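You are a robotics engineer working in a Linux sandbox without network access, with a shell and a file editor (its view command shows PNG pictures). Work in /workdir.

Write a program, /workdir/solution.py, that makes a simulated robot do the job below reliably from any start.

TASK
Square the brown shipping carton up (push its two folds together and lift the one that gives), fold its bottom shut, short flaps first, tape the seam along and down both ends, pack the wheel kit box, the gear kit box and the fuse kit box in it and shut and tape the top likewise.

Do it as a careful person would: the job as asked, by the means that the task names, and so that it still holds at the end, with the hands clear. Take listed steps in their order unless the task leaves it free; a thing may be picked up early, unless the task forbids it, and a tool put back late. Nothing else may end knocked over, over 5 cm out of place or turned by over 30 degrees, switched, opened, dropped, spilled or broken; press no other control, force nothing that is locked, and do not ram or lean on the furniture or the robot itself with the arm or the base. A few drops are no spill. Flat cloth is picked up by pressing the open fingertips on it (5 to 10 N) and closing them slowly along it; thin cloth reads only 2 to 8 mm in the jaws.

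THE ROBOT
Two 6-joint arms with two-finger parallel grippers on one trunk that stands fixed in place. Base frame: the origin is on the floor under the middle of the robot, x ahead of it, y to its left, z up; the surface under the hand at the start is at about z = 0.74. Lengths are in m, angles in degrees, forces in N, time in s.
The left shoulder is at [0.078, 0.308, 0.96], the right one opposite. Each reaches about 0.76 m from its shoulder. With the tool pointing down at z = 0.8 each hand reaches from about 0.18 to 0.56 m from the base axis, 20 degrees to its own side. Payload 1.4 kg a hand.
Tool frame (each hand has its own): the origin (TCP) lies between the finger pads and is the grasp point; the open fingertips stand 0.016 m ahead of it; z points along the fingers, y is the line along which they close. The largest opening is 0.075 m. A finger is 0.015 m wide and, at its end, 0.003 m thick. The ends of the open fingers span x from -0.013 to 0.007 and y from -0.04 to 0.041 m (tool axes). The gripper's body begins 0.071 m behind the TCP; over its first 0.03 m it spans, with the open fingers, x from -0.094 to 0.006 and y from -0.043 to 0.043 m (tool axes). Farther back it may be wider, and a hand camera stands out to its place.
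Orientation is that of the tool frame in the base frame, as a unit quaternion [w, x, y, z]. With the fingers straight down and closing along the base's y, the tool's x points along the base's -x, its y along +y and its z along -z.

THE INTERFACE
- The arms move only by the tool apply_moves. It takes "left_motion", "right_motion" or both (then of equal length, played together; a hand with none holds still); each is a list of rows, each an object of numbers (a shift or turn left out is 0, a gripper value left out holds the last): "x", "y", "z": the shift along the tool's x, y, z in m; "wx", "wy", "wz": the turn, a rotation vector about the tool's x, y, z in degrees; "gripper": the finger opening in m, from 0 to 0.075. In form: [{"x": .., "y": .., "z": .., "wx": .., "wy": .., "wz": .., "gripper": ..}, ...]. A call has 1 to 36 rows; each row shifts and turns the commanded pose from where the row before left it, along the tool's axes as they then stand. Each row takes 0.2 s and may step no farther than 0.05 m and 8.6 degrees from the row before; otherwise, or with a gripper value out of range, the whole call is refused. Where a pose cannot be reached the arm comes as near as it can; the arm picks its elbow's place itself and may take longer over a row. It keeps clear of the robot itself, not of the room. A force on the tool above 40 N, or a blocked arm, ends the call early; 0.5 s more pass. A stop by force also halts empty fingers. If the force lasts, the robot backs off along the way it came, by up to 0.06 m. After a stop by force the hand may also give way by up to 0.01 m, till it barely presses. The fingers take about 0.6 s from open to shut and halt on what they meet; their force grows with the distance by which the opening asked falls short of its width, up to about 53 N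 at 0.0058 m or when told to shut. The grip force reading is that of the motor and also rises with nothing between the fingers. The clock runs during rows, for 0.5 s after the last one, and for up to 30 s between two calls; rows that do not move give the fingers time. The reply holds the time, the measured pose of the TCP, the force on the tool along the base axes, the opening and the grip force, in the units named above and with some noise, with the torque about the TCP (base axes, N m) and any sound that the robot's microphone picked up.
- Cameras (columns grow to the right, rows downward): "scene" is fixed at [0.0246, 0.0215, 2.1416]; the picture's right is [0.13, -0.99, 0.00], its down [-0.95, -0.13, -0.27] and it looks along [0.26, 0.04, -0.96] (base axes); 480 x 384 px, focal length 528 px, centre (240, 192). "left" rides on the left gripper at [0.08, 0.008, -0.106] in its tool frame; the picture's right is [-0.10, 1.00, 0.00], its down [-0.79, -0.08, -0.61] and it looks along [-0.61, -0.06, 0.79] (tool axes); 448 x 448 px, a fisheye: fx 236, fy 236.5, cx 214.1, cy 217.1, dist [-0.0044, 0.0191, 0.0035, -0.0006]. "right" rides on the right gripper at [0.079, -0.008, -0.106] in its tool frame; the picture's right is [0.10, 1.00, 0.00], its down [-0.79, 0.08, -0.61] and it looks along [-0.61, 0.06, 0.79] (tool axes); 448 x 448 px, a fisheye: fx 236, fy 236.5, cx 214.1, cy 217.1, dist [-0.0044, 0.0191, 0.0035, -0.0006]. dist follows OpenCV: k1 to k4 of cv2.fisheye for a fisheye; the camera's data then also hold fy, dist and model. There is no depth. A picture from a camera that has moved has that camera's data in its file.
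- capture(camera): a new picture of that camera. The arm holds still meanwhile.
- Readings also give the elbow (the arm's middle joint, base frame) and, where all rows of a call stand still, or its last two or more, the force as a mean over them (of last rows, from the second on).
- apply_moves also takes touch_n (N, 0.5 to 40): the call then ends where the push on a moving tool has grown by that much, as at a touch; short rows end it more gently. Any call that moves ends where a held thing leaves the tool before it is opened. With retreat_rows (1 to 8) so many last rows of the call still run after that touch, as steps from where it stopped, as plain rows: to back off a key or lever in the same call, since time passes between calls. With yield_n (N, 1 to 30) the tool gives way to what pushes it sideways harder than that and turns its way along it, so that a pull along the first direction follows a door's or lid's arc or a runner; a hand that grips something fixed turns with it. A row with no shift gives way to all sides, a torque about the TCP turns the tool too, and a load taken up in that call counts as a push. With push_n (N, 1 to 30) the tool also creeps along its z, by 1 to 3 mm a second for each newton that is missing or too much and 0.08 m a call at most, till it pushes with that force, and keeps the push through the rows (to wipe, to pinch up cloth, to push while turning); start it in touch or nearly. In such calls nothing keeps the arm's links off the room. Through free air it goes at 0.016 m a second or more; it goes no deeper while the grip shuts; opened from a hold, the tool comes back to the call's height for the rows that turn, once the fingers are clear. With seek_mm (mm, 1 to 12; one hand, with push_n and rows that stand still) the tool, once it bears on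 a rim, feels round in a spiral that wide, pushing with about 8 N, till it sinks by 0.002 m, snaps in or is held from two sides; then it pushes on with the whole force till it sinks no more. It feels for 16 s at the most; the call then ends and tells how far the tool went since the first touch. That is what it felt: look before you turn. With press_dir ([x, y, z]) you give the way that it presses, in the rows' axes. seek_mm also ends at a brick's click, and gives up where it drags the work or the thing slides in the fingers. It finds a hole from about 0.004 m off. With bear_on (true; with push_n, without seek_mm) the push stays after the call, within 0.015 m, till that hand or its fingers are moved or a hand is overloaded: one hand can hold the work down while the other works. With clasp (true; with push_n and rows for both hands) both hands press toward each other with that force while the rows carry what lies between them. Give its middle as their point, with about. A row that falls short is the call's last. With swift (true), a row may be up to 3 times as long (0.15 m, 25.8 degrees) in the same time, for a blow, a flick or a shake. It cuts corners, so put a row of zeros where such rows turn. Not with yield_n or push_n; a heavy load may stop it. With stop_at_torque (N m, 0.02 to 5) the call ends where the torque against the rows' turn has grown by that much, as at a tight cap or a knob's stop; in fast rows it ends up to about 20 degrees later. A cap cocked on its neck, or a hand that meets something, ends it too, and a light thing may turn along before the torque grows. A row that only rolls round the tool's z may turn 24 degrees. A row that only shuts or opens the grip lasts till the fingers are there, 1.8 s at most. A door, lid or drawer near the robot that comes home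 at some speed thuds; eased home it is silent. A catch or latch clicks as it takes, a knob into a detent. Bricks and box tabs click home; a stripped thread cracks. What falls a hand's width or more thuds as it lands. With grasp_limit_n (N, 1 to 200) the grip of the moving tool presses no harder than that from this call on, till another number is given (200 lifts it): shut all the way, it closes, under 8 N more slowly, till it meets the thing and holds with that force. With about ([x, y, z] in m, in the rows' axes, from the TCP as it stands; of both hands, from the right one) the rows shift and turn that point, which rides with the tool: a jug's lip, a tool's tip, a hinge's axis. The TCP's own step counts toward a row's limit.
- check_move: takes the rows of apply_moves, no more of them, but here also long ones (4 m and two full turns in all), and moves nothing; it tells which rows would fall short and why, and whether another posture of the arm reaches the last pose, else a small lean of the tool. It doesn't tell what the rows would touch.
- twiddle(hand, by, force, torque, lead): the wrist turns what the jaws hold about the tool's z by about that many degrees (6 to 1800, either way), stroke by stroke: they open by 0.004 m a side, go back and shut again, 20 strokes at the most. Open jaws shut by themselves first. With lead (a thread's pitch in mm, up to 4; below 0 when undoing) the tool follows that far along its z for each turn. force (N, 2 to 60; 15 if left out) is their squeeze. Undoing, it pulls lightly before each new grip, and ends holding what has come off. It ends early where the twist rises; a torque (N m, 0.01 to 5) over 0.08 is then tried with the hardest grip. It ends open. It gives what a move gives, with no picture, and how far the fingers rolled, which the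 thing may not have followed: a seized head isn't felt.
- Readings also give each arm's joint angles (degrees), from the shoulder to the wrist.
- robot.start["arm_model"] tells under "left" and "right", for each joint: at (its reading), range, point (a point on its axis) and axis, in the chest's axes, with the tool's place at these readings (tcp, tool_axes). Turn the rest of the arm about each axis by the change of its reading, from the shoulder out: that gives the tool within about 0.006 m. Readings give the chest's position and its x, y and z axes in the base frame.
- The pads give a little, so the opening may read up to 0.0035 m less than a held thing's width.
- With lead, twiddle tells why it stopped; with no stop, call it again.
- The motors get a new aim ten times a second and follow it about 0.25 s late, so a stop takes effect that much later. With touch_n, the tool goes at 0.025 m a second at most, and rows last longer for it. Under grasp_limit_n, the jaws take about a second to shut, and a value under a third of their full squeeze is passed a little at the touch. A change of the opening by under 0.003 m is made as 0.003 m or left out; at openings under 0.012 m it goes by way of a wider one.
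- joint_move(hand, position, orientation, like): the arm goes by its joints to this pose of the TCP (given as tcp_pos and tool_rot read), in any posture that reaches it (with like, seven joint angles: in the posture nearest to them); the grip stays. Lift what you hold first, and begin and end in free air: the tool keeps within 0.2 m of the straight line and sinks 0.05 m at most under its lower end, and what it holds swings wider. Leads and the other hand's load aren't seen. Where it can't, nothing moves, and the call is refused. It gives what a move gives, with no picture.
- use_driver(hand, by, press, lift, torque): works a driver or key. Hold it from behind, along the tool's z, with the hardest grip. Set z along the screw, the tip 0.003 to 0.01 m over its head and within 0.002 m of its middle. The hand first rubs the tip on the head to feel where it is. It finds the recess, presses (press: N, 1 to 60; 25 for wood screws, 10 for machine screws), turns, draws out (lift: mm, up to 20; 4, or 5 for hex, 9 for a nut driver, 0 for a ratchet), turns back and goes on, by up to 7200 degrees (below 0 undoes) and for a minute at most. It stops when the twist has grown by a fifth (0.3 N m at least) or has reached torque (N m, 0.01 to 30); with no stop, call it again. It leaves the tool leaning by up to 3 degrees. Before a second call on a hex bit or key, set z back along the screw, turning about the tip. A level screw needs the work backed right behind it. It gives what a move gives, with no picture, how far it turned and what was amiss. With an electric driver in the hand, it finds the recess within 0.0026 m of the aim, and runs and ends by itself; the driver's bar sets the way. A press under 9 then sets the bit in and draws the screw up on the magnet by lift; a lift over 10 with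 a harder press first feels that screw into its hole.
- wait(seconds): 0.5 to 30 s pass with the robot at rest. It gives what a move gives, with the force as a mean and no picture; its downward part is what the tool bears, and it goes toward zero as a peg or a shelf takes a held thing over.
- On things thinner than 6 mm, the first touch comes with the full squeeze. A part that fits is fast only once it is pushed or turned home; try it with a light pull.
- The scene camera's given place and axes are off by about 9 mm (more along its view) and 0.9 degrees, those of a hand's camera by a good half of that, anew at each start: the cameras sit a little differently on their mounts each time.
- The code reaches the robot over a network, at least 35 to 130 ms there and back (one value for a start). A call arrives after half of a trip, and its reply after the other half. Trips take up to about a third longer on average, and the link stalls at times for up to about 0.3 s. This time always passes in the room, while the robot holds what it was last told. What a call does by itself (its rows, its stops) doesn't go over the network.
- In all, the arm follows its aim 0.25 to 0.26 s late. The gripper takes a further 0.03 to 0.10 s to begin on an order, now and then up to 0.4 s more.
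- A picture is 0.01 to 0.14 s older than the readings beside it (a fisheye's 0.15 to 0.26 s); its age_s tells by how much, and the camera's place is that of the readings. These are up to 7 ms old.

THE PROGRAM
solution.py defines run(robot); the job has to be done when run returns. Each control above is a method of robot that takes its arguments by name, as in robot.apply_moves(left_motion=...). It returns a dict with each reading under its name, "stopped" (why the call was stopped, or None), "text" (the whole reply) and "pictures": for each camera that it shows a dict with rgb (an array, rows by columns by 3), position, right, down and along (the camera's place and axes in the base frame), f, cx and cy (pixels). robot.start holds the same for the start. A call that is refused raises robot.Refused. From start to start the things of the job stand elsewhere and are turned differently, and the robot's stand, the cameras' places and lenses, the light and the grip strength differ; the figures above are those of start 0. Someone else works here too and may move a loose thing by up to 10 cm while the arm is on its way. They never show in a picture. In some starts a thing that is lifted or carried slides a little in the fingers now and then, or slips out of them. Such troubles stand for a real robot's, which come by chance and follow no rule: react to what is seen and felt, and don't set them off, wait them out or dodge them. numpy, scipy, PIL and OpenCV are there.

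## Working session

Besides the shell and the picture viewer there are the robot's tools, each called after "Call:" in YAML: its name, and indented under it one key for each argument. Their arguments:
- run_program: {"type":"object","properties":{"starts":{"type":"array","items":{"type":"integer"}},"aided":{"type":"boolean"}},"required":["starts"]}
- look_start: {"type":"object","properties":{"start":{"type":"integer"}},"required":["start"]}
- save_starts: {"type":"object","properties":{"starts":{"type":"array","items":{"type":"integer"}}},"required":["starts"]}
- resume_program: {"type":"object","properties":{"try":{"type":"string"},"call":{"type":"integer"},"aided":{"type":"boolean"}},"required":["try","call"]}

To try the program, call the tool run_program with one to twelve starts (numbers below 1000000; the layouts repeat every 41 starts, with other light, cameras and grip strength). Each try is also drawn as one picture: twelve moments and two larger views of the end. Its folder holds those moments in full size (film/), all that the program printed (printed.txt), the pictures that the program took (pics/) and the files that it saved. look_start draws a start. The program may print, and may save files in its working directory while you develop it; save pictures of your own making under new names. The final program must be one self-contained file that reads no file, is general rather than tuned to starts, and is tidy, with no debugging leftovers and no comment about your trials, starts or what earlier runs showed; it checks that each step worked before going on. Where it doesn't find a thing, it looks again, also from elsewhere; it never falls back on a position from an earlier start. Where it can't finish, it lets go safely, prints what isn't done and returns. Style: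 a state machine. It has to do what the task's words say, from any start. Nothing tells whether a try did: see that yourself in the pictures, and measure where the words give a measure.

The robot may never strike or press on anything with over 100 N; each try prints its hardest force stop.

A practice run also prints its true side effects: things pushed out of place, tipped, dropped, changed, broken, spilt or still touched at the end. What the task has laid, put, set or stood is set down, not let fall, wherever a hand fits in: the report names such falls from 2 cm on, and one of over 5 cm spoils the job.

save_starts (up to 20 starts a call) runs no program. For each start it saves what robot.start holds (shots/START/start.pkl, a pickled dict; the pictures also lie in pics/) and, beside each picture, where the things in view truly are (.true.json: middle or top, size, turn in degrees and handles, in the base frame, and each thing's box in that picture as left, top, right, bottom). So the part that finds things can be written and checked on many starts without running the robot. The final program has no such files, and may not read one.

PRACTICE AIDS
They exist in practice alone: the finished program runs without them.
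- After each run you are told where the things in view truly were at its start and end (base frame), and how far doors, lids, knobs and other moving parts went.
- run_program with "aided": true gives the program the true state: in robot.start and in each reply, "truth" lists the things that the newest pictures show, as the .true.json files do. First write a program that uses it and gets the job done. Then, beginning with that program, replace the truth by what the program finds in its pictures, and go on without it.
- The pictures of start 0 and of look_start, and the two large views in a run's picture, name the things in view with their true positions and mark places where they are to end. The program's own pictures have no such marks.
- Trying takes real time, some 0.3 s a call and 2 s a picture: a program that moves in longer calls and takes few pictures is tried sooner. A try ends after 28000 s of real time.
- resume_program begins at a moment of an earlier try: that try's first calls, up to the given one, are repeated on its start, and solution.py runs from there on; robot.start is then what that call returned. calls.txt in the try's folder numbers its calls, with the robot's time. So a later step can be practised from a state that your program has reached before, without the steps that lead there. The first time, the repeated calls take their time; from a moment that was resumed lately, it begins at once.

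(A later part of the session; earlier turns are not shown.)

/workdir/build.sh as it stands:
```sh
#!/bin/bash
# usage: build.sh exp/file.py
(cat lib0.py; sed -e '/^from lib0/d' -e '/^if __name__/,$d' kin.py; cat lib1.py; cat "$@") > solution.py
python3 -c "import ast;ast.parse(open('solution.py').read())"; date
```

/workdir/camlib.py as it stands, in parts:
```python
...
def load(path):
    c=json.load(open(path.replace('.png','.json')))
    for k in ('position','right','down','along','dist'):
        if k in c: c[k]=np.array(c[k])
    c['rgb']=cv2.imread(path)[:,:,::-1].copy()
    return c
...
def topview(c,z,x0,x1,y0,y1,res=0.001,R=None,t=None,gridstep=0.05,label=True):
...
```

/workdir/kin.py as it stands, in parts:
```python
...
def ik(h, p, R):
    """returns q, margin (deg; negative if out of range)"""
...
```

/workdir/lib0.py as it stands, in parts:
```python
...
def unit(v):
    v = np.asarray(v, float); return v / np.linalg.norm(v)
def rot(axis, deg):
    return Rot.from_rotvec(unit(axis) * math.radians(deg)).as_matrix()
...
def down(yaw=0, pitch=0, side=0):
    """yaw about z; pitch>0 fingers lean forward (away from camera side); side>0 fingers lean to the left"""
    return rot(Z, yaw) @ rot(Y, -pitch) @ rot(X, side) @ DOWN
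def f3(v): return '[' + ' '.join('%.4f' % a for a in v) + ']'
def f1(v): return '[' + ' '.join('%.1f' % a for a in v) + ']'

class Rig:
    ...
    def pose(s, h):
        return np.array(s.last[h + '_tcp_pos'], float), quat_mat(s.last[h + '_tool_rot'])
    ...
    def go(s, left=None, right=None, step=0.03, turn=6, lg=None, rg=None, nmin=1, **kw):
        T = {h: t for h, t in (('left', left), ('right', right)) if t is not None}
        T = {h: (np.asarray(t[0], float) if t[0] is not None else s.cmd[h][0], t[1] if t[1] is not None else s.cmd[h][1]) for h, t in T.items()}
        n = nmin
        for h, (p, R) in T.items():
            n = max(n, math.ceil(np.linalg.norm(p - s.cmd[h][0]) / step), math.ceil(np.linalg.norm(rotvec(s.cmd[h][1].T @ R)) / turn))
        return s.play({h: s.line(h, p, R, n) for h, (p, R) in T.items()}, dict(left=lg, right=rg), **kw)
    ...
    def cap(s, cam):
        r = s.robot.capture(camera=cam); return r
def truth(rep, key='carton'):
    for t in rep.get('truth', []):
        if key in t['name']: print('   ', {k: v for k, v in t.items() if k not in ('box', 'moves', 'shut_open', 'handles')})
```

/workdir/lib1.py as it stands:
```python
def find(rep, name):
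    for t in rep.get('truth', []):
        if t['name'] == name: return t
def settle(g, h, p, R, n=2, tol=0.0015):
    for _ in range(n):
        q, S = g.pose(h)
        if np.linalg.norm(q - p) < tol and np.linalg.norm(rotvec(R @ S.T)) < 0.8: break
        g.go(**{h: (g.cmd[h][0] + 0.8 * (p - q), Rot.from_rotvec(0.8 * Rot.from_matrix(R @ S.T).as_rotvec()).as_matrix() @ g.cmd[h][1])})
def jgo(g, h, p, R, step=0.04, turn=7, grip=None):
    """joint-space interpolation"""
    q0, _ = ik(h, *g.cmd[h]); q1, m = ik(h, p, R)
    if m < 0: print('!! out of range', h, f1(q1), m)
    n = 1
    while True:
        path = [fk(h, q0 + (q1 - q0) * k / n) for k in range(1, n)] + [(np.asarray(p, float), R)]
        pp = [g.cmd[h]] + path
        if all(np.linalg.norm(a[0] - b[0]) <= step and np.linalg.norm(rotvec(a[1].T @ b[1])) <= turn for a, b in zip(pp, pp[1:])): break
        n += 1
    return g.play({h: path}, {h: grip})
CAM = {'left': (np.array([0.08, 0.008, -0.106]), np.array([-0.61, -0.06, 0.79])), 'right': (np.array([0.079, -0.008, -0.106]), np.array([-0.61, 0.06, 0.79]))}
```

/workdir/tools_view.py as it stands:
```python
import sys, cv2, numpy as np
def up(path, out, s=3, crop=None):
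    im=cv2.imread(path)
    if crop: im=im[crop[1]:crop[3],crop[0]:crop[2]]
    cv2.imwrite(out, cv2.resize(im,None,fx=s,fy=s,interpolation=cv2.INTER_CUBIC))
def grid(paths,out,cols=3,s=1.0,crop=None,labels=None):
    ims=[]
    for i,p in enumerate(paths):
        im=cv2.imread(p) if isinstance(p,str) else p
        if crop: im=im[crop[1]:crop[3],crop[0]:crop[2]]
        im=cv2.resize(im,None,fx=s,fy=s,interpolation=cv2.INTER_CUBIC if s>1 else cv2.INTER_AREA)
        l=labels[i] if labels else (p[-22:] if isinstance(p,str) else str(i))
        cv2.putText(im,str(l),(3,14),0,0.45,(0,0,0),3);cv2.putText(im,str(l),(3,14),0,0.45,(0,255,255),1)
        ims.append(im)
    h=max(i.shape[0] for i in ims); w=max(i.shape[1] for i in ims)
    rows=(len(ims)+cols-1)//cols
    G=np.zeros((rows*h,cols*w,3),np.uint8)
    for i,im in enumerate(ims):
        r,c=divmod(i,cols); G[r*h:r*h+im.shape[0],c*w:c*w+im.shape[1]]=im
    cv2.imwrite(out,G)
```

Call:
run_program:
  starts: [4]
  aided: true

```text
start 4: the program ran to its end; ended at 20 s after 20 calls; force stops 0; side effects: order gun is still touched; picture: runs/006_start4/film.png
truly, at the start (base frame, m): brown shipping carton middle [0.508, -0.215, 0.742], turned -91.0 degrees; wheel kit box middle [0.475, 0.135, 0.765], turned -90.0 degrees; brown shipping carton inside top [0.463, -0.215, 0.818], turned -91.0 degrees; gear kit box middle [0.567, 0.135, 0.768], turned -90.0 degrees; fuse kit box middle [0.387, 0.135, 0.762], turned -90.0 degrees; oak board middle [0.4, 0.39, 0.865], turned -90.0 degrees; battery lead middle [0.494, 0.573, 0.854], turned -90.0 degrees; battery lead middle [0.53, 0.573, 0.854], turned -90.0 degrees; sanding block middle [0.56, 0.35, 0.865], turned -90.0 degrees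; brown shipping carton left bottom flap middle [0.423, -0.179, 0.748], turned to 0.0 degrees (shut 90.0, open 0.0); brown shipping carton front bottom flap middle [0.419, -0.214, 0.742], turned to 0.0 degrees (shut 90.0, open 0.0); brown shipping carton left wall middle [0.508, -0.18, 0.748], turned to 2.0 degrees (shut 90.0, open 0.0); brown shipping carton back bottom flap middle [0.417, -0.364, 0.751], turned to 0.0 degrees (shut 90.0, open 0.0); heat gun switch middle [0.71, 0.53, 0.9], turned to -7.0 degrees (shut -7.0, open 7.0); wax tin middle [0.7, 0.34, 0.862], turned -90.0 degrees; brown shipping carton back wall middle [0.506, -0.365, 0.751], turned to 178.0 degrees (shut 90.0, open 0.0)
truly, at the end (base frame, m): brown shipping carton middle [0.508, -0.215, 0.742], turned -91.0 degrees; wheel kit box middle [0.475, 0.135, 0.765], turned -90.0 degrees; brown shipping carton inside top [0.463, -0.215, 0.818], turned -91.0 degrees; gear kit box middle [0.567, 0.135, 0.768], turned -90.0 degrees; fuse kit box middle [0.387, 0.135, 0.762], turned -90.0 degrees; red tape gun middle [0.345, -0.071, 0.88], turned 30.0 degrees; brown shipping carton left bottom flap middle [0.423, -0.179, 0.748], turned to 0.0 degrees (shut 90.0, open 0.0); brown shipping carton front bottom flap middle [0.419, -0.214, 0.742], turned to 0.0 degrees (shut 90.0, open 0.0); order board middle [0.475, 0.135, 0.744], turned -90.0 degrees; brown shipping carton left wall middle [0.508, -0.18, 0.748], turned to 2.0 degrees (shut 90.0, open 0.0); brown shipping carton back bottom flap middle [0.417, -0.364, 0.751], turned to 0.0 degrees (shut 90.0, open 0.0); carton leaflet middle [0.744, -0.015, 0.873], turned -86.0 degrees; brown shipping carton right bottom flap middle [0.421, -0.399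, 0.744], turned to -0.0 degrees (shut 90.0, open 0.0); brown shipping carton left top flap middle [0.593, -0.181, 0.748], turned to 0.0 degrees (shut 90.0, open 0.0); sanding block middle [0.56, 0.35, 0.865], turned -90.0 degrees; brown shipping carton front top flap middle [0.597, -0.216, 0.742], turned to 0.0 degrees (shut 90.0, open 0.0)
truly, parts that move: brown shipping carton left bottom flap turns from 90 (shut) to 0 (open) degrees: 0 at the start, 0 to 0 on the way, 0 at the end; brown shipping carton front bottom flap turns from 90 (shut) to 0 (open) degrees: 0 at the start, 0 to 0 on the way, 0 at the end; brown shipping carton left wall turns from 90 (shut) to 0 (open) degrees: 2 at the start, 2 to 2 on the way, 2 at the end; brown shipping carton back bottom flap turns from 90 (shut) to 0 (open) degrees: 0 at the start, 0 to 0 on the way, 0 at the end; heat gun switch turns from -7 (shut) to 7 (open) degrees: -7 at the start, -7 to -7 on the way, -7 at the end; brown shipping carton back wall turns from 90 (shut) to 0 (open) degrees: 178 at the start, 178 to 178 on the way, 178 at the end; brown shipping carton back top flap turns from 90 (shut) to 0 (open) degrees: 0 at the start, 0 to 0 on the way, 0 at the end; brown shipping carton right bottom flap turns from 90 (shut) to 0 (open) degrees: -0 at the start, -0 to -0 on the way, -0 at the end
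 -0.09] g0.0601/0 q[-34, 60, 41, 77, 90, -52] 
t4.8 r p[0.4324 -0.5994 0.8607] e[3.0 -0.6 7.7] er[-0.9 -1.4 -0.7] F[-7.5 5.6 -1.4] T[-0.02, -0.09, -0.12] g0.0601/0 q[-34, 62, 38, 80, 90, -54] 
t5.6 r p[0.4307 -0.5990 0.8591] e[0.1 0.5 7.5] er[-0.4 -0.7 -0.2] F[-3.8 1.7 0.4] T[0.05, 0.02, -0.03] g0.0601/0 q[-35, 62, 38, 81, 90, -54] 
t7.2 r p[0.4347 -0.6014 0.7807] e[0.8 -1.1 14.7] er[-0.3 -0.7 -0.1] F[0.8 1.1 1.9] T[0.04, 0.07, 0.03] g0.0601/0 q[-34, 66, 48, 67, 90, -54] 
t7.9 r p[0.4357 -0.6015 0.7704] e[2.5 -2.0 16.2] er[-0.2 -0.6 0.5] F[-0.6 -0.2 2.5] T[0.03, 0.07, 0.05] g0.0601/0 q[-34, 66, 50, 64, 90, -54] 
t8.7 r p[0.4353 -0.6010 0.7644] e[3.6 -2.4 13.7] er[-0.3 -0.5 0.7] F[0.5 0.3 1.6] T[0.06, 0.02, 0.06] g0.0601/0 q[-34, 66, 52, 62, 90, -54] 
t9.8 r p[0.4334 -0.5995 0.7613] e[1.7 -0.9 10.6] er[0.0 -0.4 0.4] F[1.1 -1.1 3.2] T[0.2, -0.09, 0.1] g0.0218/57 q[-35, 66, 53, 62, 90, -54] 
    {'name': 'red tape gun', 'centre': [0.495, -0.567, 0.769], 'size': [0.307, 0.125, 0.058], 'yaw': 18.0, 'tilt': 0, 'foot_top_z': [0.74, 0.798]}
t12.0 r p[0.4286 -0.5987 0.8626] e[-5.3 1.6 -56.4] er[0.9 2.4 0.4] F[6.2 -3.6 -5.2] T[-0.19, 0.29, 0.0] g0.0218/57 q[-34, 67, 29, 88, 91, -53] 
    {'name': 'red tape gun', 'centre': [0.489, -0.566, 0.866], 'size': [0.307, 0.125, 0.058], 'yaw': 18.0, 'tilt': 3, 'foot_top_z': [0.828, 0.903]}
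t15.2 r p[0.3525 -0.2243 0.8795] e[-7.5 -4.3 -40.5] er[-1.9 2.3 0.7] F[2.7 1.9 -4.9] T[-0.49, 0.07, 0.11] g0.0218/57 q[22, 18, 108, 57, 91, -58] 
    {'name': 'red tape gun', 'centre': [0.346, -0.146, 0.886], 'size': [0.307, 0.125, 0.058], 'yaw': 79.0, 'tilt': 3, 'foot_top_z': [0.849, 0.922]}
t17.0 l p[0.4151 0.1102 0.9673] e[-4.9 10.2 -2.7] er[2.1 1.4 2.3] F[-5.9 1.0 -2.2] T[0.15, 0.09, 0.02] g0.0750/0 q[19, 19, 88, 59, 55, -64] 
t18.4 l p[0.4665 0.0418 0.9757] e[6.5 -8.2 5.7] er[-3.4 -2.1 -1.2] F[-6.5 3.3 -2.7] T[-0.06, 0.0, -0.09] g0.0750/0 q[30, 44, 45, 78, 71, -59] 
t18.4 r p[0.3518 -0.1869 0.8816] e[-8.2 -6.9 -38.4] er[-1.9 0.9 2.1] F[-5.8 -3.3 -4.8] T[-0.34, 0.1, 0.04] g0.0218/58 q[26, 22, 102, 58, 91, -36] 
t20.0 l p[0.4745 0.0352 0.9733] e[-5.5 5.2 3.3] er[1.5 -0.1 -0.2] F[-11.2 4.5 -4.6] T[0.08, 0.03, -0.03] g0.0750/0 q[28, 46, 42, 78, 65, -59] 
t20.0 r p[0.2946 -0.1276 0.8761] e[-5.4 -7.6 -43.9] er[-3.2 2.5 2.8] F[6.1 3.8 -4.7] T[-0.36, 0.27, 0.08] g0.0218/57 q[36, 21, 104, 58, 91, 4] 
    {'name': 'red tape gun', 'centre': [0.344, -0.071, 0.88], 'size': [0.307, 0.125, 0.058], 'yaw': 30.0, 'tilt': 3, 'foot_top_z': [0.842, 0.918]}
```

```bash
cd /workdir; ls runs/006_start4/pics/*.png; python3 -c "
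from tools_view import *
import glob
f=sorted(glob.glob('runs/006_start4/pics/*.png'))[3:]
grid([f[1],f[3]]+f[4:],'v/a.png',3,1.4)
"; head -3 runs/006_start4/printed.txt
```

```text
runs/006_start4/pics/000_left.png
runs/006_start4/pics/000_right.png
runs/006_start4/pics/000_scene.png
runs/006_start4/pics/005_right.png
runs/006_start4/pics/010_right.png
runs/006_start4/pics/013_right.png
runs/006_start4/pics/015_right.png
runs/006_start4/pics/018_left.png
runs/006_start4/pics/020_left.png
runs/006_start4/pics/022_left.png
runs/006_start4/pics/023_scene.png
t4.0 l p[0.3553 0.2057 0.9919] e[-4.7 5.7 -8.1] er[1.4 2.3 1.2] F[1.1 0.0 -1.6] T[0.13, 0.06, 0.06] g0.0750/0 q[16, 4, 97, 67, 77, -41] 
t4.0 r p[0.4394 -0.6023 0.8665] e[5.5 -2.0 7.5] er[-1.5 -2.2 -1.3] F[-9.5 5.0 -1.1] T[0.02, -0.04, -0.09] g0.0601/0 q[-34, 60, 41, 77, 90, -52] 
t4.8 r p[0.4324 -0.5994 0.8607] e[3.0 -0.6 7.7] er[-0.9 -1.4 -0.7] F[-7.5 5.6 -1.4] T[-0.02, -0.09, -0.12] g0.0601/0 q[-34, 62, 38, 80, 90, -54] 
```

View /workdir/v/a.png

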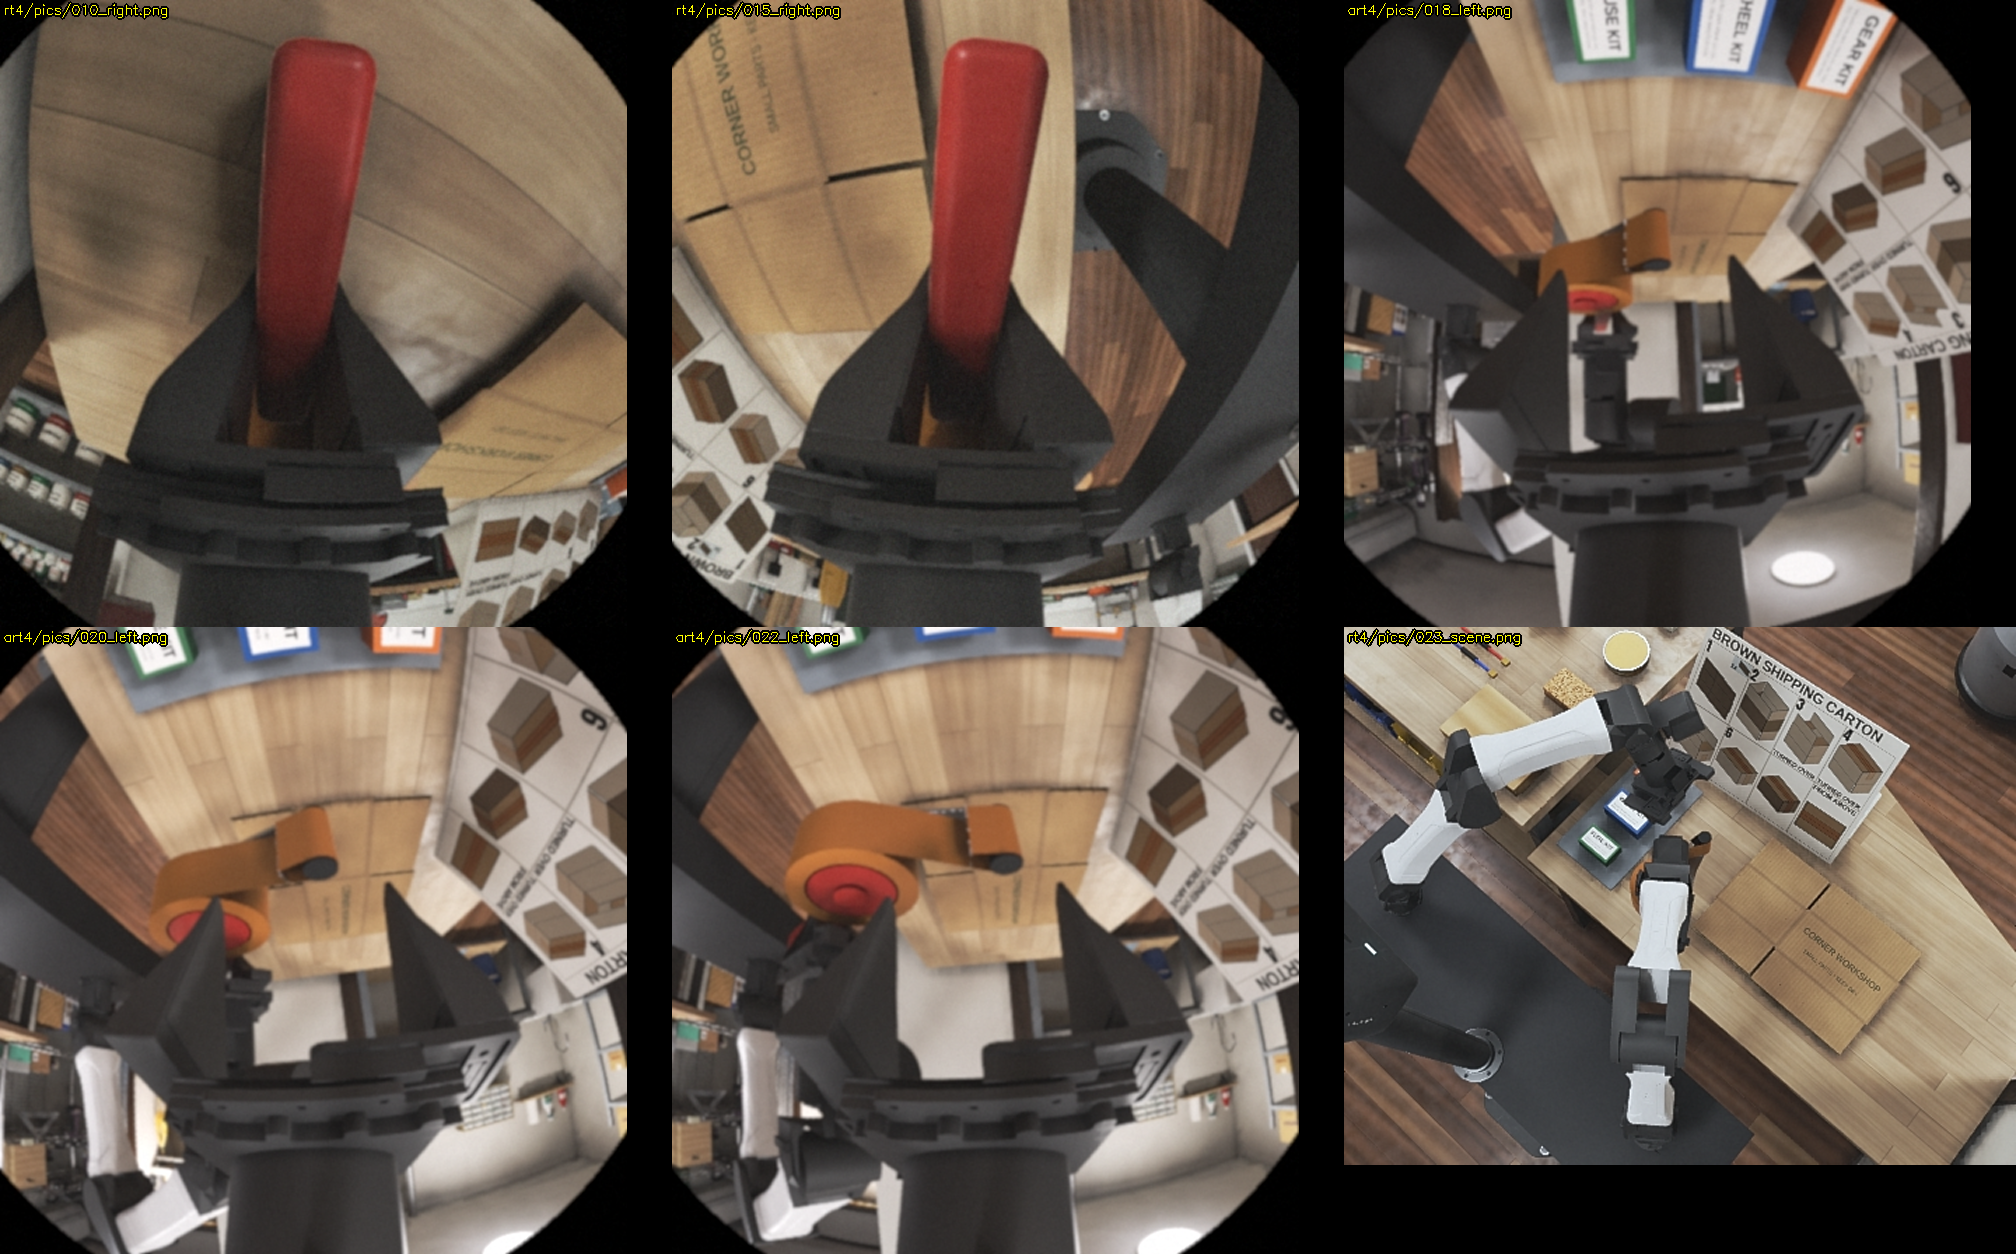

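```bash
cd /workdir; cat >> lib1.py <<'EOF'
def aim(h, target, dist, R, uv=(0, -0.45)):
    """TCP place so that the camera sees target at distance dist, uv radians off its axis"""
    c, a = CAM[h]; dn = np.array([-0.79, 0.0, -0.61]); rt = np.cross(dn, a)
    d = unit(a + math.tan(uv[0]) * rt + math.tan(uv[1]) * dn)
    return np.asarray(target) - R @ (c + d * dist)
EOF
python3 - <<'EOF'
from kin import *
exec(open('lib1.py').read())
nose=np.array([0.344,-0.071,0.88])+rot(Z,30)@[0.125,-0.045,0.0]; print(nose)
for R,d,uv in [(down(-90,0),0.17,(0,-0.65)),(down(-90,20),0.16,(0,-0.5)),(down(-90,60),0.15,(0,-0.3)),(down(-120,30),0.15,(0,-0.3)),(down(-60,30),0.15,(0,-0.3))]:
    p=aim('left',nose,d,R,uv); q,m=ik('left',p,R); print(f3(p),f1(q),round(m))
EOF
cat > exp/e3.py <<'EOF'
def run(robot):
    g = Rig(robot)
    g.go(right=([0.30, -0.10, 0.82], None))
    nose = np.array([0.344, -0.071, 0.88]) + rot(Z, 30) @ [0.125, -0.045, 0.0] + g.pose('right')[0] - [0.2946, -0.1276, 0.8761]
    for R, d, uv in [(down(-90, 60), 0.15, (0, -0.3)), (down(-120, 30), 0.14, (0, -0.4)), (down(-90, 10), 0.19, (0, -0.6))]:
        p = aim('left', nose, d, R, uv); p[2] = max(p[2], 0.88)
        print(ik('left', p, R))
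        g.go(left=(p, R)); g.cap('left')
    g.go(left=([0.42, 0.12, 0.97], down(-90, 30)))
    g.go(right=([0.40, -0.14, 0.83], down(120)))
    g.go(left=([0.50, 0.09, 0.88], down(-110, 30))); g.cap('left')
    g.go(left=([0.46, 0.09, 0.88], down(-90, 10))); g.cap('left')
    truth(g.cap('scene'), 'tape')
EOF
./build.sh exp/e3.py
```

```text
[ 0.47475318 -0.04747114  0.88      ]
[0.4749 -0.1262 0.9438] [48.6 69.7 13.8 96.5 90.0 -41.4] -131
[0.4752 -0.0814 0.9475] [41.4 65.9 13.8 86.8 75.1 -46.9] -49
[0.4754 -0.0316 0.9210] [26.7 36.7 83.4 22.0 39.3 -44.8] 37
[0.4719 -0.0536 0.9235] [35.9 68.3 13.8 94.5 60.2 -83.2] -35
[0.4786 -0.0530 0.9235] [38.4 48.9 49.9 52.9 79.4 -18.9] 25
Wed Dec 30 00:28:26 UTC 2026
```

Call:
resume_program:
  try: "006_start4"
  call: 18
  aided: true

```text
start 4: the program ran to its end; ended at 33 s after 14 calls; force stops 0; side effects: order gun is still touched; picture: runs/007_start4/film.png
truly, at the start (base frame, m): brown shipping carton middle [0.508, -0.215, 0.742], turned -91.0 degrees; wheel kit box middle [0.475, 0.135, 0.765], turned -90.0 degrees; brown shipping carton inside top [0.463, -0.215, 0.818], turned -91.0 degrees; gear kit box middle [0.567, 0.135, 0.768], turned -90.0 degrees; fuse kit box middle [0.387, 0.135, 0.762], turned -90.0 degrees; oak board middle [0.4, 0.39, 0.865], turned -90.0 degrees; battery lead middle [0.494, 0.573, 0.854], turned -90.0 degrees; battery lead middle [0.53, 0.573, 0.854], turned -90.0 degrees; sanding block middle [0.56, 0.35, 0.865], turned -90.0 degrees; brown shipping carton left bottom flap middle [0.423, -0.179, 0.748], turned to 0.0 degrees (shut 90.0, open 0.0); brown shipping carton front bottom flap middle [0.419, -0.214, 0.742], turned to 0.0 degrees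 (shut 90.0, open 0.0); brown shipping carton left wall middle [0.508, -0.18, 0.748], turned to 2.0 degrees (shut 90.0, open 0.0); brown shipping carton back bottom flap middle [0.417, -0.364, 0.751], turned to 0.0 degrees (shut 90.0, open 0.0); heat gun switch middle [0.71, 0.53, 0.9], turned to -7.0 degrees (shut -7.0, open 7.0); wax tin middle [0.7, 0.34, 0.862], turned -90.0 degrees; brown shipping carton back wall middle [0.506, -0.365, 0.751], turned to 178.0 degrees (shut 90.0, open 0.0)
truly, at the end (base frame, m): brown shipping carton middle [0.508, -0.215, 0.742], turned -91.0 degrees; wheel kit box middle [0.475, 0.135, 0.765], turned -90.0 degrees; brown shipping carton inside top [0.463, -0.215, 0.818], turned -91.0 degrees; gear kit box middle [0.567, 0.135, 0.768], turned -90.0 degrees; fuse kit box middle [0.387, 0.135, 0.762], turned -90.0 degrees; brown shipping carton left bottom flap middle [0.423, -0.179, 0.748], turned to 0.0 degrees (shut 90.0, open 0.0); red tape gun middle [0.349, -0.079, 0.838], turned 116.0 degrees; brown shipping carton front bottom flap middle [0.419, -0.214, 0.742], turned to 0.0 degrees (shut 90.0, open 0.0); order board middle [0.475, 0.135, 0.744], turned -90.0 degrees; brown shipping carton left wall middle [0.508, -0.18, 0.748], turned to 2.0 degrees (shut 90.0, open 0.0); brown shipping carton left top flap middle [0.593, -0.181, 0.748], turned to 0.0 degrees (shut 90.0, open 0.0); sanding block middle [0.56, 0.35, 0.865], turned -90.0 degrees; brown shipping carton front top flap middle [0.597, -0.216, 0.742], turned to 0.0 degrees (shut 90.0, open 0.0); oak board middle [0.4, 0.39, 0.865], turned -90.0 degrees; brown shipping carton back bottom flap middle [0.417, -0.364, 0.751], turned to 0.0 degrees (shut 90.0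, open 0.0); brown shipping carton back wall middle [0.506, -0.365, 0.751], turned to 178.0 degrees (shut 90.0, open 0.0)
truly, parts that move: brown shipping carton left bottom flap turns from 90 (shut) to 0 (open) degrees: 0 at the start, 0 to 0 on the way, 0 at the end; brown shipping carton front bottom flap turns from 90 (shut) to 0 (open) degrees: 0 at the start, 0 to 0 on the way, 0 at the end; brown shipping carton left wall turns from 90 (shut) to 0 (open) degrees: 2 at the start, 2 to 2 on the way, 2 at the end; brown shipping carton back bottom flap turns from 90 (shut) to 0 (open) degrees: 0 at the start, 0 to 0 on the way, 0 at the end; heat gun switch turns from -7 (shut) to 7 (open) degrees: -7 at the start, -7 to -7 on the way, -7 at the end; brown shipping carton back wall turns from 90 (shut) to 0 (open) degrees: 178 at the start, 178 to 178 on the way, 178 at the end; brown shipping carton back top flap turns from 90 (shut) to 0 (open) degrees: 0 at the start, 0 to 0 on the way, 0 at the end; brown shipping carton front top flap turns from 90 (shut) to 0 (open) degrees: 0 at the start, 0 to 0 on the way, 0 at the end
t21.2 r p[0.2963 -0.1020 0.8317] e[-3.7 -2.0 11.7] er[-0.2 -0.2 -2.1] F[-1.5 -1.6 -2.9] T[-0.42, 0.36, 0.06] g0.0218/57 q[39, 29, 104, 51, 91, 9] 
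(array([ 23.76180438,  38.4162382 ,  89.91178014,  16.76062637,
        37.56980162, -48.63566424]), np.float64(35.569801617894605))
t21.9 l p[0.4768 0.0295 0.9521] e[-0.3 35.5 72.1] er[29.1 1.2 -0.6] F[6.6 -3.0 1.6] T[0.08, -0.01, -0.06] g0.0750/0 q[28, 46, 47, 72, 62, -58] 
(array([ 35.38453849,  71.91939061,  13.76      ,  91.21945054,
        60.14586311, -83.7885504 ]), -9.366592694319941)
t22.8 l p[0.4799 0.0260 0.9498] e[15.6 68.4 66.7] er[-1.5 1.3 29.8] F[9.8 -4.6 2.7] T[0.13, 0.02, 0.03] g0.0750/0 q[28, 46, 48, 70, 62, -58] 
(array([ 43.00990347,  68.39865838,  13.76      ,  90.98292309,
        82.70501637, -46.55237308]), -67.39176474752017)
t24.0 l p[0.4937 0.0190 0.9791] e[15.8 94.4 49.3] er[-18.7 -0.9 8.9] F[-2.3 2.0 -1.6] T[-0.1, -0.03, -0.07] g0.0750/0 q[29, 59, 17, 86, 68, -48] 
t26.0 l p[0.4003 0.2087 0.9514] e[-19.7 88.7 -18.6] er[-14.8 0.6 12.1] F[5.6 0.6 0.8] T[0.05, -0.03, 0.08] g0.0750/0 q[1, 10, 104, 55, 46, -72] 
t29.6 r p[0.3986 -0.1412 0.8317] e[-1.4 -1.2 1.7] er[-0.6 -1.1 -4.8] F[4.3 3.9 -5.9] T[-0.43, -0.16, -0.07] g0.0218/58 q[32, 30, 102, 48, 91, -83] 
t31.1 l p[0.4818 0.1710 0.8791] e[-18.2 81.0 -0.9] er[-16.2 -0.1 11.7] F[-7.2 0.4 -0.8] T[0.08, -0.01, 0.04] g0.0750/0 q[5, 38, 82, 59, 44, -93] 
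t32.7 l p[0.4419 0.1562 0.8751] e[-18.1 66.2 -4.9] er[-18.5 1.4 8.1] F[7.2 -0.5 0.5] T[-0.03, 0.04, -0.05] g0.0750/0 q[15, 28, 93, 49, 63, -64] 
    {'name': 'red tape gun', 'centre': [0.349, -0.079, 0.838], 'size': [0.307, 0.125, 0.058], 'yaw': 116.0, 'tilt': 4, 'foot_top_z': [0.798, 0.878]}
```

```bash
cd /workdir; cat runs/006_start4/calls.txt | tail -5; ls runs
```

```text
16 18.4 s apply_moves
17 18.5 s capture
18 20.0 s apply_moves
19 20.1 s capture
20 20.1 s capture
004_start4
005_start4
006_start4
007_start4
```

```bash
cd /workdir; python3 -c "
from tools_view import *
import glob
f=sorted(glob.glob('runs/007_start4/pics/*left.png'));print(f)
grid(f[-5:],'v/a.png',3,2.6,(60,0,310,230))
"
```

```text
['runs/007_start4/pics/025_left.png', 'runs/007_start4/pics/028_left.png', 'runs/007_start4/pics/030_left.png', 'runs/007_start4/pics/035_left.png', 'runs/007_start4/pics/037_left.png']
```

View /workdir/v/a.png

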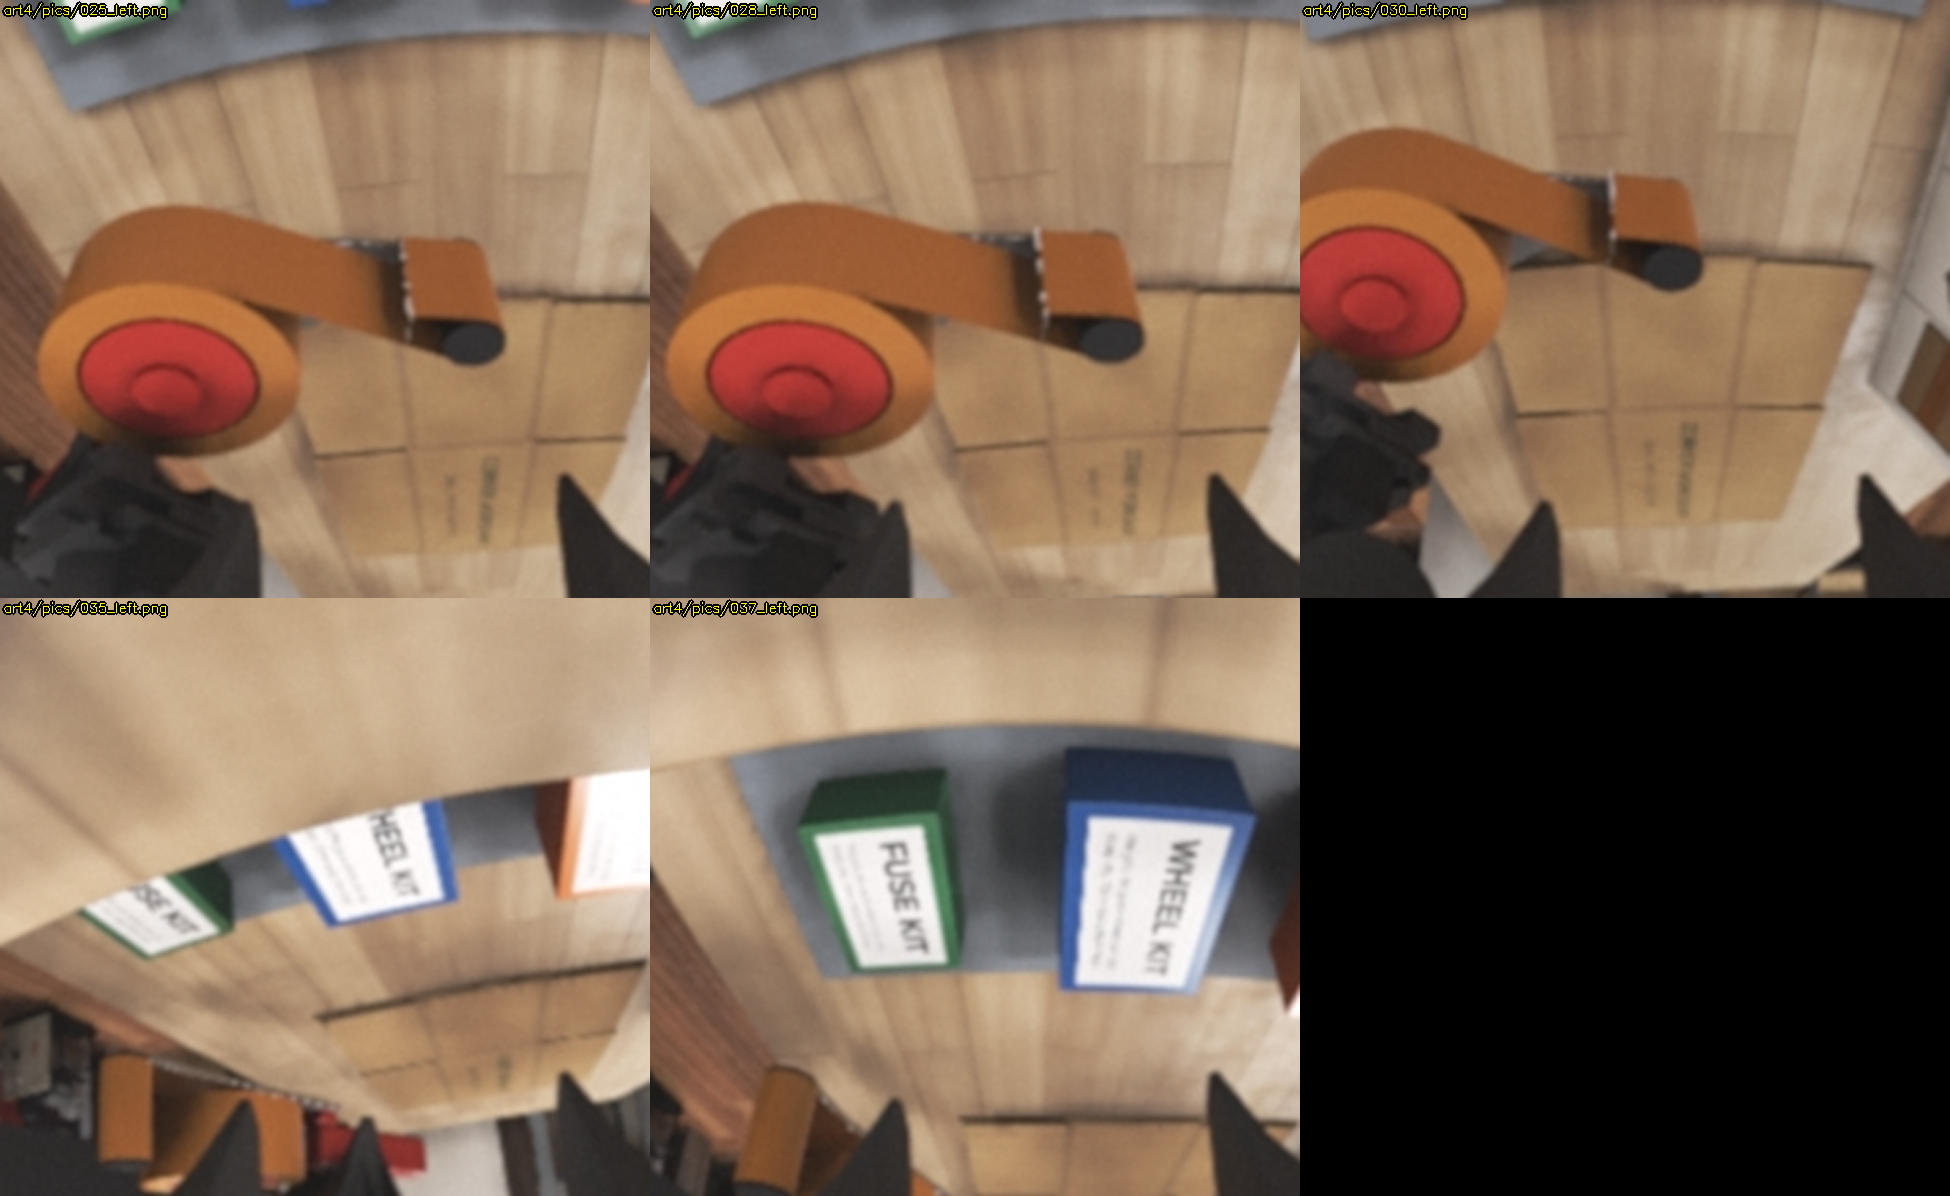

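```bash
cd /workdir; cat >> lib1.py <<'EOF'
def gun_pose(roller, pull, elev, grip=(0.2125, -0.0335, 0.0), pitch=0):
    u = rot(Z, pull) @ X; e = math.radians(elev)
    xg = -math.cos(e) * u - math.sin(e) * Z; yg = -math.sin(e) * u + math.cos(e) * Z
    G = np.column_stack([xg, yg, np.cross(xg, yg)])
    return np.asarray(roller, float) - G @ np.array(grip), G @ down(0, pitch)
EOF
sed -i 's/^LIM = .*/LIM = np.array([[-148, 148], [-88, 118], [28, 175], [-88, 88], [2, 178], [-118, 118.]])/' kin.py
python3 - <<'EOF'
from kin import *
exec(open('lib1.py').read())
for pitch in (0,30):
  for top in (0.843,0.918):
    for c in ([0.40,-0.15],[0.48,-0.15],[0.45,-0.3],[0.45,0.0]):
        out=[]
        for pull in (70,90,110,130,150,170,190):
            u=rot(Z,pull)@X; C=np.array([*c,top])
            P=[(C-0.122*u-0.04*Z,75),(C-0.122*u+0.012*Z,60),(C-0.11*u+0.012*Z,35),(C+0.012*Z,30),(C+0.122*u+0.012*Z,30),(C+0.122*u-0.05*Z,10),(C+0.122*u-0.05*Z,40)]
            ms=[ik('right',*gun_pose(r,pull,e,pitch=pitch))[1] for r,e in P]
            out.append('%d:%4.0f(%d)'%(pull,min(ms),np.argmin(ms)))
        print(pitch,top,c,'  '.join(out))
EOF
```

```text
0 0.843 [0.4, -0.15] 70: -47(0)  90: -47(0)  110: -47(0)  130: -47(0)  150: -71(5)  170:-149(6)  190: -80(0)
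0 0.843 [0.48, -0.15] 70: -47(0)  90: -47(0)  110: -47(0)  130: -47(0)  150: -59(5)  170: -87(5)  190: -96(0)
0 0.843 [0.45, -0.3] 70: -47(0)  90: -47(0)  110: -47(0)  130: -77(5)  150:-147(5)  170: -85(1)  190: -85(0)
0 0.843 [0.45, 0.0] 70:-103(5)  90: -47(0)  110: -47(0)  130: -47(0)  150: -47(0)  170: -47(0)  190: -62(5)
0 0.918 [0.4, -0.15] 70: -47(0)  90: -47(0)  110: -47(0)  130: -47(0)  150: -49(5)  170:-107(5)  190: -88(0)
0 0.918 [0.48, -0.15] 70: -47(0)  90: -47(0)  110: -47(0)  130: -47(0)  150: -47(0)  170: -80(5)  190:-102(0)
0 0.918 [0.45, -0.3] 70: -47(0)  90: -47(0)  110: -47(0)  130: -59(5)  150:-115(5)  170: -93(1)  190: -92(0)
0 0.918 [0.45, 0.0] 70: -95(5)  90: -47(0)  110: -47(0)  130: -47(0)  150: -47(0)  170: -47(0)  190: -47(0)
30 0.843 [0.4, -0.15] 70:-175(5)  90: -82(5)  110: -51(6)  130: -49(6)  150: -32(6)  170: -55(5)  190: -11(4)
30 0.843 [0.48, -0.15] 70:-214(5)  90: -86(5)  110: -50(6)  130: -31(6)  150: -37(5)  170:-141(5)  190: -31(0)
30 0.843 [0.45, -0.3] 70: -70(5)  90: -62(6)  110: -41(6)  130: -32(5)  150:-128(5)  170:  -8(4)  190: -51(0)
30 0.843 [0.45, 0.0] 70:-330(5)  90:-240(5)  110: -61(5)  130: -42(6)  150: -26(0)  170: -36(5)  190:-163(5)
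30 0.918 [0.4, -0.15] 70:-171(5)  90: -80(5)  110: -51(6)  130: -49(6)  150: -32(6)  170: -33(5)  190: -36(4)
30 0.918 [0.48, -0.15] 70:-212(5)  90: -87(5)  110: -50(6)  130: -31(6)  150: -17(6)  170: -82(5)  190: -59(0)
30 0.918 [0.45, -0.3] 70: -68(5)  90: -62(6)  110: -41(6)  130: -25(6)  150: -55(5)  170: -31(4)  190: -77(0)
30 0.918 [0.45, 0.0] 70:-327(5)  90:-238(5)  110: -61(5)  130: -42(6)  150: -26(0)  170: -13(6)  190: -69(5)
```

```bash
cd /workdir; python3 - <<'EOF'
from kin import *
exec(open('lib1.py').read())
import itertools
res=[]
for pull in range(150,300,10):
  for cx,cy in itertools.product((0.46,0.5,0.54),(-0.15,-0.2,-0.25,-0.3,-0.35,-0.4)):
    u=rot(Z,pull)@X; C=np.array([cx,cy,0.765])
    P=[(C-0.07*u+0.05*Z,40),(C-0.07*u,30),(C+0.05*u,30),(C+0.05*u,60),(C+0.05*u,90)]
    ms=[ik('right',*gun_pose(r,pull,e))[1] for r,e in P]
    res.append((min(ms),pull,cx,cy,np.round(ms)))
res.sort(key=lambda r:-r[0])
for r in res[:8]: print(r)
EOF
```

```text
(np.float64(-36.04629770786032), 150, 0.46, -0.35, array([-34., -21.,   1., -19., -36.]))
(np.float64(-37.15850895953646), 160, 0.46, -0.3, array([-35., -22.,   1., -20., -37.]))
(np.float64(-39.47896283246908), 170, 0.46, -0.25, array([-37., -24.,  -2., -22., -39.]))
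(np.float64(-42.04262396922556), 150, 0.46, -0.4, array([-40., -27.,  -4., -24., -42.]))
(np.float64(-42.09472717169291), 180, 0.46, -0.15, array([-40., -27.,  -4., -24., -42.]))
(np.float64(-42.180913172923965), 160, 0.46, -0.35, array([-40., -27.,  -5., -25., -42.]))
(np.float64(-43.323862410774694), 180, 0.46, -0.2, array([-41., -28.,  -5., -26., -43.]))
(np.float64(-43.437749340376115), 170, 0.46, -0.3, array([-41., -28.,  -6., -26., -43.]))
```

```bash
cd /workdir; python3 - <<'EOF'
s=open('lib1.py').read()
s=s.replace("def gun_pose(roller, pull, elev, grip=(0.2125, -0.0335, 0.0), pitch=0):","def gun_pose(roller, pull, elev, grip=(0.2125, -0.0335, 0.0), pitch=0, flip=False):")
s=s.replace("G @ down(0, pitch)","G @ (down(180, -pitch) if flip else down(0, pitch))")
open('lib1.py','w').write(s)
EOF
cat > t_scan.py <<'EOF'
from kin import *
exec(open('lib1.py').read())
import itertools
for h in ('right','left'):
 for flip in (False,True):
  for pitch in (-20,0,20,35,50):
    res=[]
    for pull in range(0,360,15):
      for cx,cy in itertools.product((0.38,0.46),(0.05,-0.05,-0.15,-0.3)):
        u=rot(Z,pull)@X; m=1e9
        for top in (0.843,0.918):
            C=np.array([cx,cy,top])
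            P=[(C-0.122*u-0.04*Z,70),(C-0.11*u+0.012*Z,40),(C+0.122*u+0.012*Z,35),(C+0.122*u-0.04*Z,25),(C+0.122*u-0.04*Z,55)]
            for r,e in P:
                m=min(m,ik(h,*gun_pose(r,pull,e,(0.19 if flip else 0.2,-0.0335,0),pitch,flip))[1])
                if m<-25: break
            if m<-25: break
        res.append((round(m),pull,cx,cy))
    res.sort(key=lambda r:-r[0])
    print(h,'G2' if flip else 'G1',pitch,[r for r in res[:6] if r[0]>-25])
EOF
python3 t_scan.py
```

```text
right G1 -20 []
right G1 0 []
right G1 20 [(-9, 180, 0.46, -0.15), (-15, 180, 0.46, 0.05), (-16, 195, 0.38, -0.05), (-18, 195, 0.46, 0.05), (-21, 165, 0.46, -0.3), (-21, 180, 0.38, 0.05)]
right G1 35 [(-13, 165, 0.46, -0.3), (-13, 180, 0.46, 0.05), (-18, 195, 0.46, -0.05), (-18, 210, 0.38, 0.05), (-19, 165, 0.46, -0.15), (-19, 180, 0.38, -0.05)]
right G1 50 [(-10, 195, 0.38, 0.05), (-11, 180, 0.46, -0.05), (-16, 180, 0.46, 0.05), (-16, 210, 0.38, -0.05), (-19, 195, 0.46, -0.15), (-20, 195, 0.46, -0.05)]
right G2 -20 [(-6, 135, 0.46, 0.05), (-8, 120, 0.46, 0.05), (-10, 150, 0.46, 0.05), (-11, 105, 0.46, 0.05), (-15, 120, 0.46, -0.05), (-15, 135, 0.38, 0.05)]
right G2 0 [(30, 120, 0.46, 0.05), (26, 105, 0.46, -0.05), (26, 120, 0.38, 0.05), (24, 135, 0.38, 0.05), (24, 135, 0.46, 0.05), (23, 120, 0.46, -0.05)]
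right G2 20 [(35, 150, 0.46, 0.05), (31, 135, 0.46, -0.05), (31, 150, 0.38, 0.05), (30, 135, 0.46, 0.05), (25, 135, 0.46, -0.15), (25, 150, 0.38, -0.05)]
right G2 35 [(29, 150, 0.46, 0.05), (28, 150, 0.46, -0.05), (28, 165, 0.38, 0.05), (28, 165, 0.46, 0.05), (24, 165, 0.38, -0.05), (21, 135, 0.46, -0.15)]
right G2 50 [(21, 150, 0.46, -0.05), (21, 150, 0.46, -0.15), (21, 165, 0.38, 0.05), (21, 165, 0.46, -0.05), (20, 180, 0.38, 0.05), (19, 135, 0.46, -0.3)]
left G1 -20 []
left G1 0 []
left G1 20 [(-9, 120, 0.38, 0.05), (-10, 90, 0.38, -0.15), (-15, 90, 0.46, -0.15), (-17, 105, 0.46, -0.05), (-20, 90, 0.46, -0.05), (-21, 75, 0.38, -0.15)]
left G1 35 [(-7, 105, 0.46, -0.05), (-14, 90, 0.38, -0.15), (-16, 90, 0.38, -0.05), (-16, 105, 0.46, 0.05), (-19, 105, 0.38, 0.05), (-20, 90, 0.46, -0.05)]
left G1 50 [(-14, 105, 0.38, -0.05), (-14, 120, 0.46, 0.05), (-17, 105, 0.46, -0.05), (-17, 135, 0.38, 0.05), (-20, 90, 0.38, -0.05), (-21, 105, 0.46, 0.05)]
left G2 -20 [(19, 30, 0.38, -0.3), (14, 45, 0.46, -0.3), (13, 45, 0.38, -0.3), (5, 45, 0.46, -0.15), (3, 30, 0.46, -0.15), (0, 60, 0.46, -0.15)]
left G2 0 [(35, 45, 0.46, -0.15), (32, 30, 0.38, -0.15), (30, 45, 0.46, -0.05), (26, 30, 0.38, -0.05), (26, 45, 0.38, -0.3), (26, 45, 0.46, 0.05)]
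left G2 20 [(38, 60, 0.46, -0.15), (36, 45, 0.38, -0.15), (36, 60, 0.46, -0.05), (34, 60, 0.38, -0.05), (34, 75, 0.46, 0.05), (30, 60, 0.38, -0.15)]
left G2 35 [(34, 75, 0.46, -0.05), (32, 75, 0.38, -0.05), (31, 90, 0.46, 0.05), (28, 60, 0.38, -0.15), (24, 60, 0.46, -0.05), (23, 45, 0.38, -0.15)]
left G2 50 [(22, 75, 0.38, -0.05), (22, 90, 0.46, 0.05), (18, 60, 0.38, -0.05), (18, 75, 0.46, 0.05), (18, 90, 0.38, 0.05), (17, 75, 0.38, 0.05)]
```

```bash
cd /workdir; cat > starts.py <<'EOF'
import json
def things(s):
    T={}
    for c in ['scene','right','left']:
        for t in json.load(open(f'shots/{s}/pics/000_{c}.true.json'))['things']: T[t['name']]=t
    return T
EOF
python3 - <<'EOF'
from camlib import *
from starts import things
from tools_view import grid
ims=[];lab=[]
for s in range(40):
    W=things(s)['wheel kit box']['centre']
    cs=load(f'shots/{s}/pics/000_scene.png'); cr=load(f'shots/{s}/pics/000_right.png')
    a=(0.769,W[0]-0.22,W[0]+0.26,W[1]-0.9,W[1]-0.5,0.0025)
    ims.append(np.hstack([topview(cs,*a,gridstep=0),topview(cr,*a,gridstep=0)])); lab.append(s)
grid(ims,'v/a.png',6,1.0,labels=lab)
for s in range(40):
    T=things(s); W=np.array(T['wheel kit box']['centre']); t=T['brown shipping carton inside']; R=Rot.from_euler('z',t['yaw'],degrees=True).as_matrix()
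    c=np.array(t['top'])+R@[0.075,0.045,0]
    print(s,(c-W)[:2].round(2),t['yaw'],end=' | ')
EOF
```

```text
0 [ 0.   -0.41] -105.0 | 1 [-0.02 -0.43] -62.0 | 2 [-0.01 -0.44] -78.0 | 3 [-0.01 -0.45] -76.0 | 4 [ 0.03 -0.43] -91.0 | 5 [ 0.05 -0.41] -81.0 | 6 [-0.01 -0.44] -76.0 | 7 [-0.05 -0.45] -95.0 | 8 [ 0.   -0.41] -82.0 | 9 [-0.03 -0.41] -96.0 | 10 [ 0.06 -0.45] -79.0 | 11 [-0.03 -0.42] -85.0 | 12 [-0.04 -0.44] -100.0 | 13 [-0.01 -0.43] -91.0 | 14 [-0.02 -0.42] -98.0 | 15 [ 0.   -0.42] -90.0 | 16 [-0.05 -0.44] -106.0 | 17 [ 0.02 -0.44] -81.0 | 18 [ 0.   -0.41] -87.0 | 19 [-0.05 -0.44] -100.0 | 20 [ 0.01 -0.45] -89.0 | 21 [ 0.02 -0.44] -76.0 | 22 [-0.01 -0.44] -76.0 | 23 [-0.02 -0.42] -73.0 | 24 [-0.01 -0.42] -96.0 | 25 [-0.05 -0.43] -84.0 | 26 [ 0.03 -0.43] -76.0 | 27 [-0.03 -0.43] -87.0 | 28 [-0.03 -0.29] 85.0 | 29 [-0.01 -0.42] -94.0 | 30 [ 0.03 -0.41] -80.0 | 31 [ 0.06 -0.44] -75.0 | 32 [ 0.   -0.42] -90.0 | 33 [-0.01 -0.45] -70.0 | 34 [-0.01 -0.41] -67.0 | 35 [-0.04 -0.44] -81.0 | 36 [-0.01 -0.44] -84.0 | 37 [ 0.03 -0.44] -99.0 | 38 [ 0.02 -0.41] -86.0 | 39 [ 0.   -0.42] -90.0 | 
```

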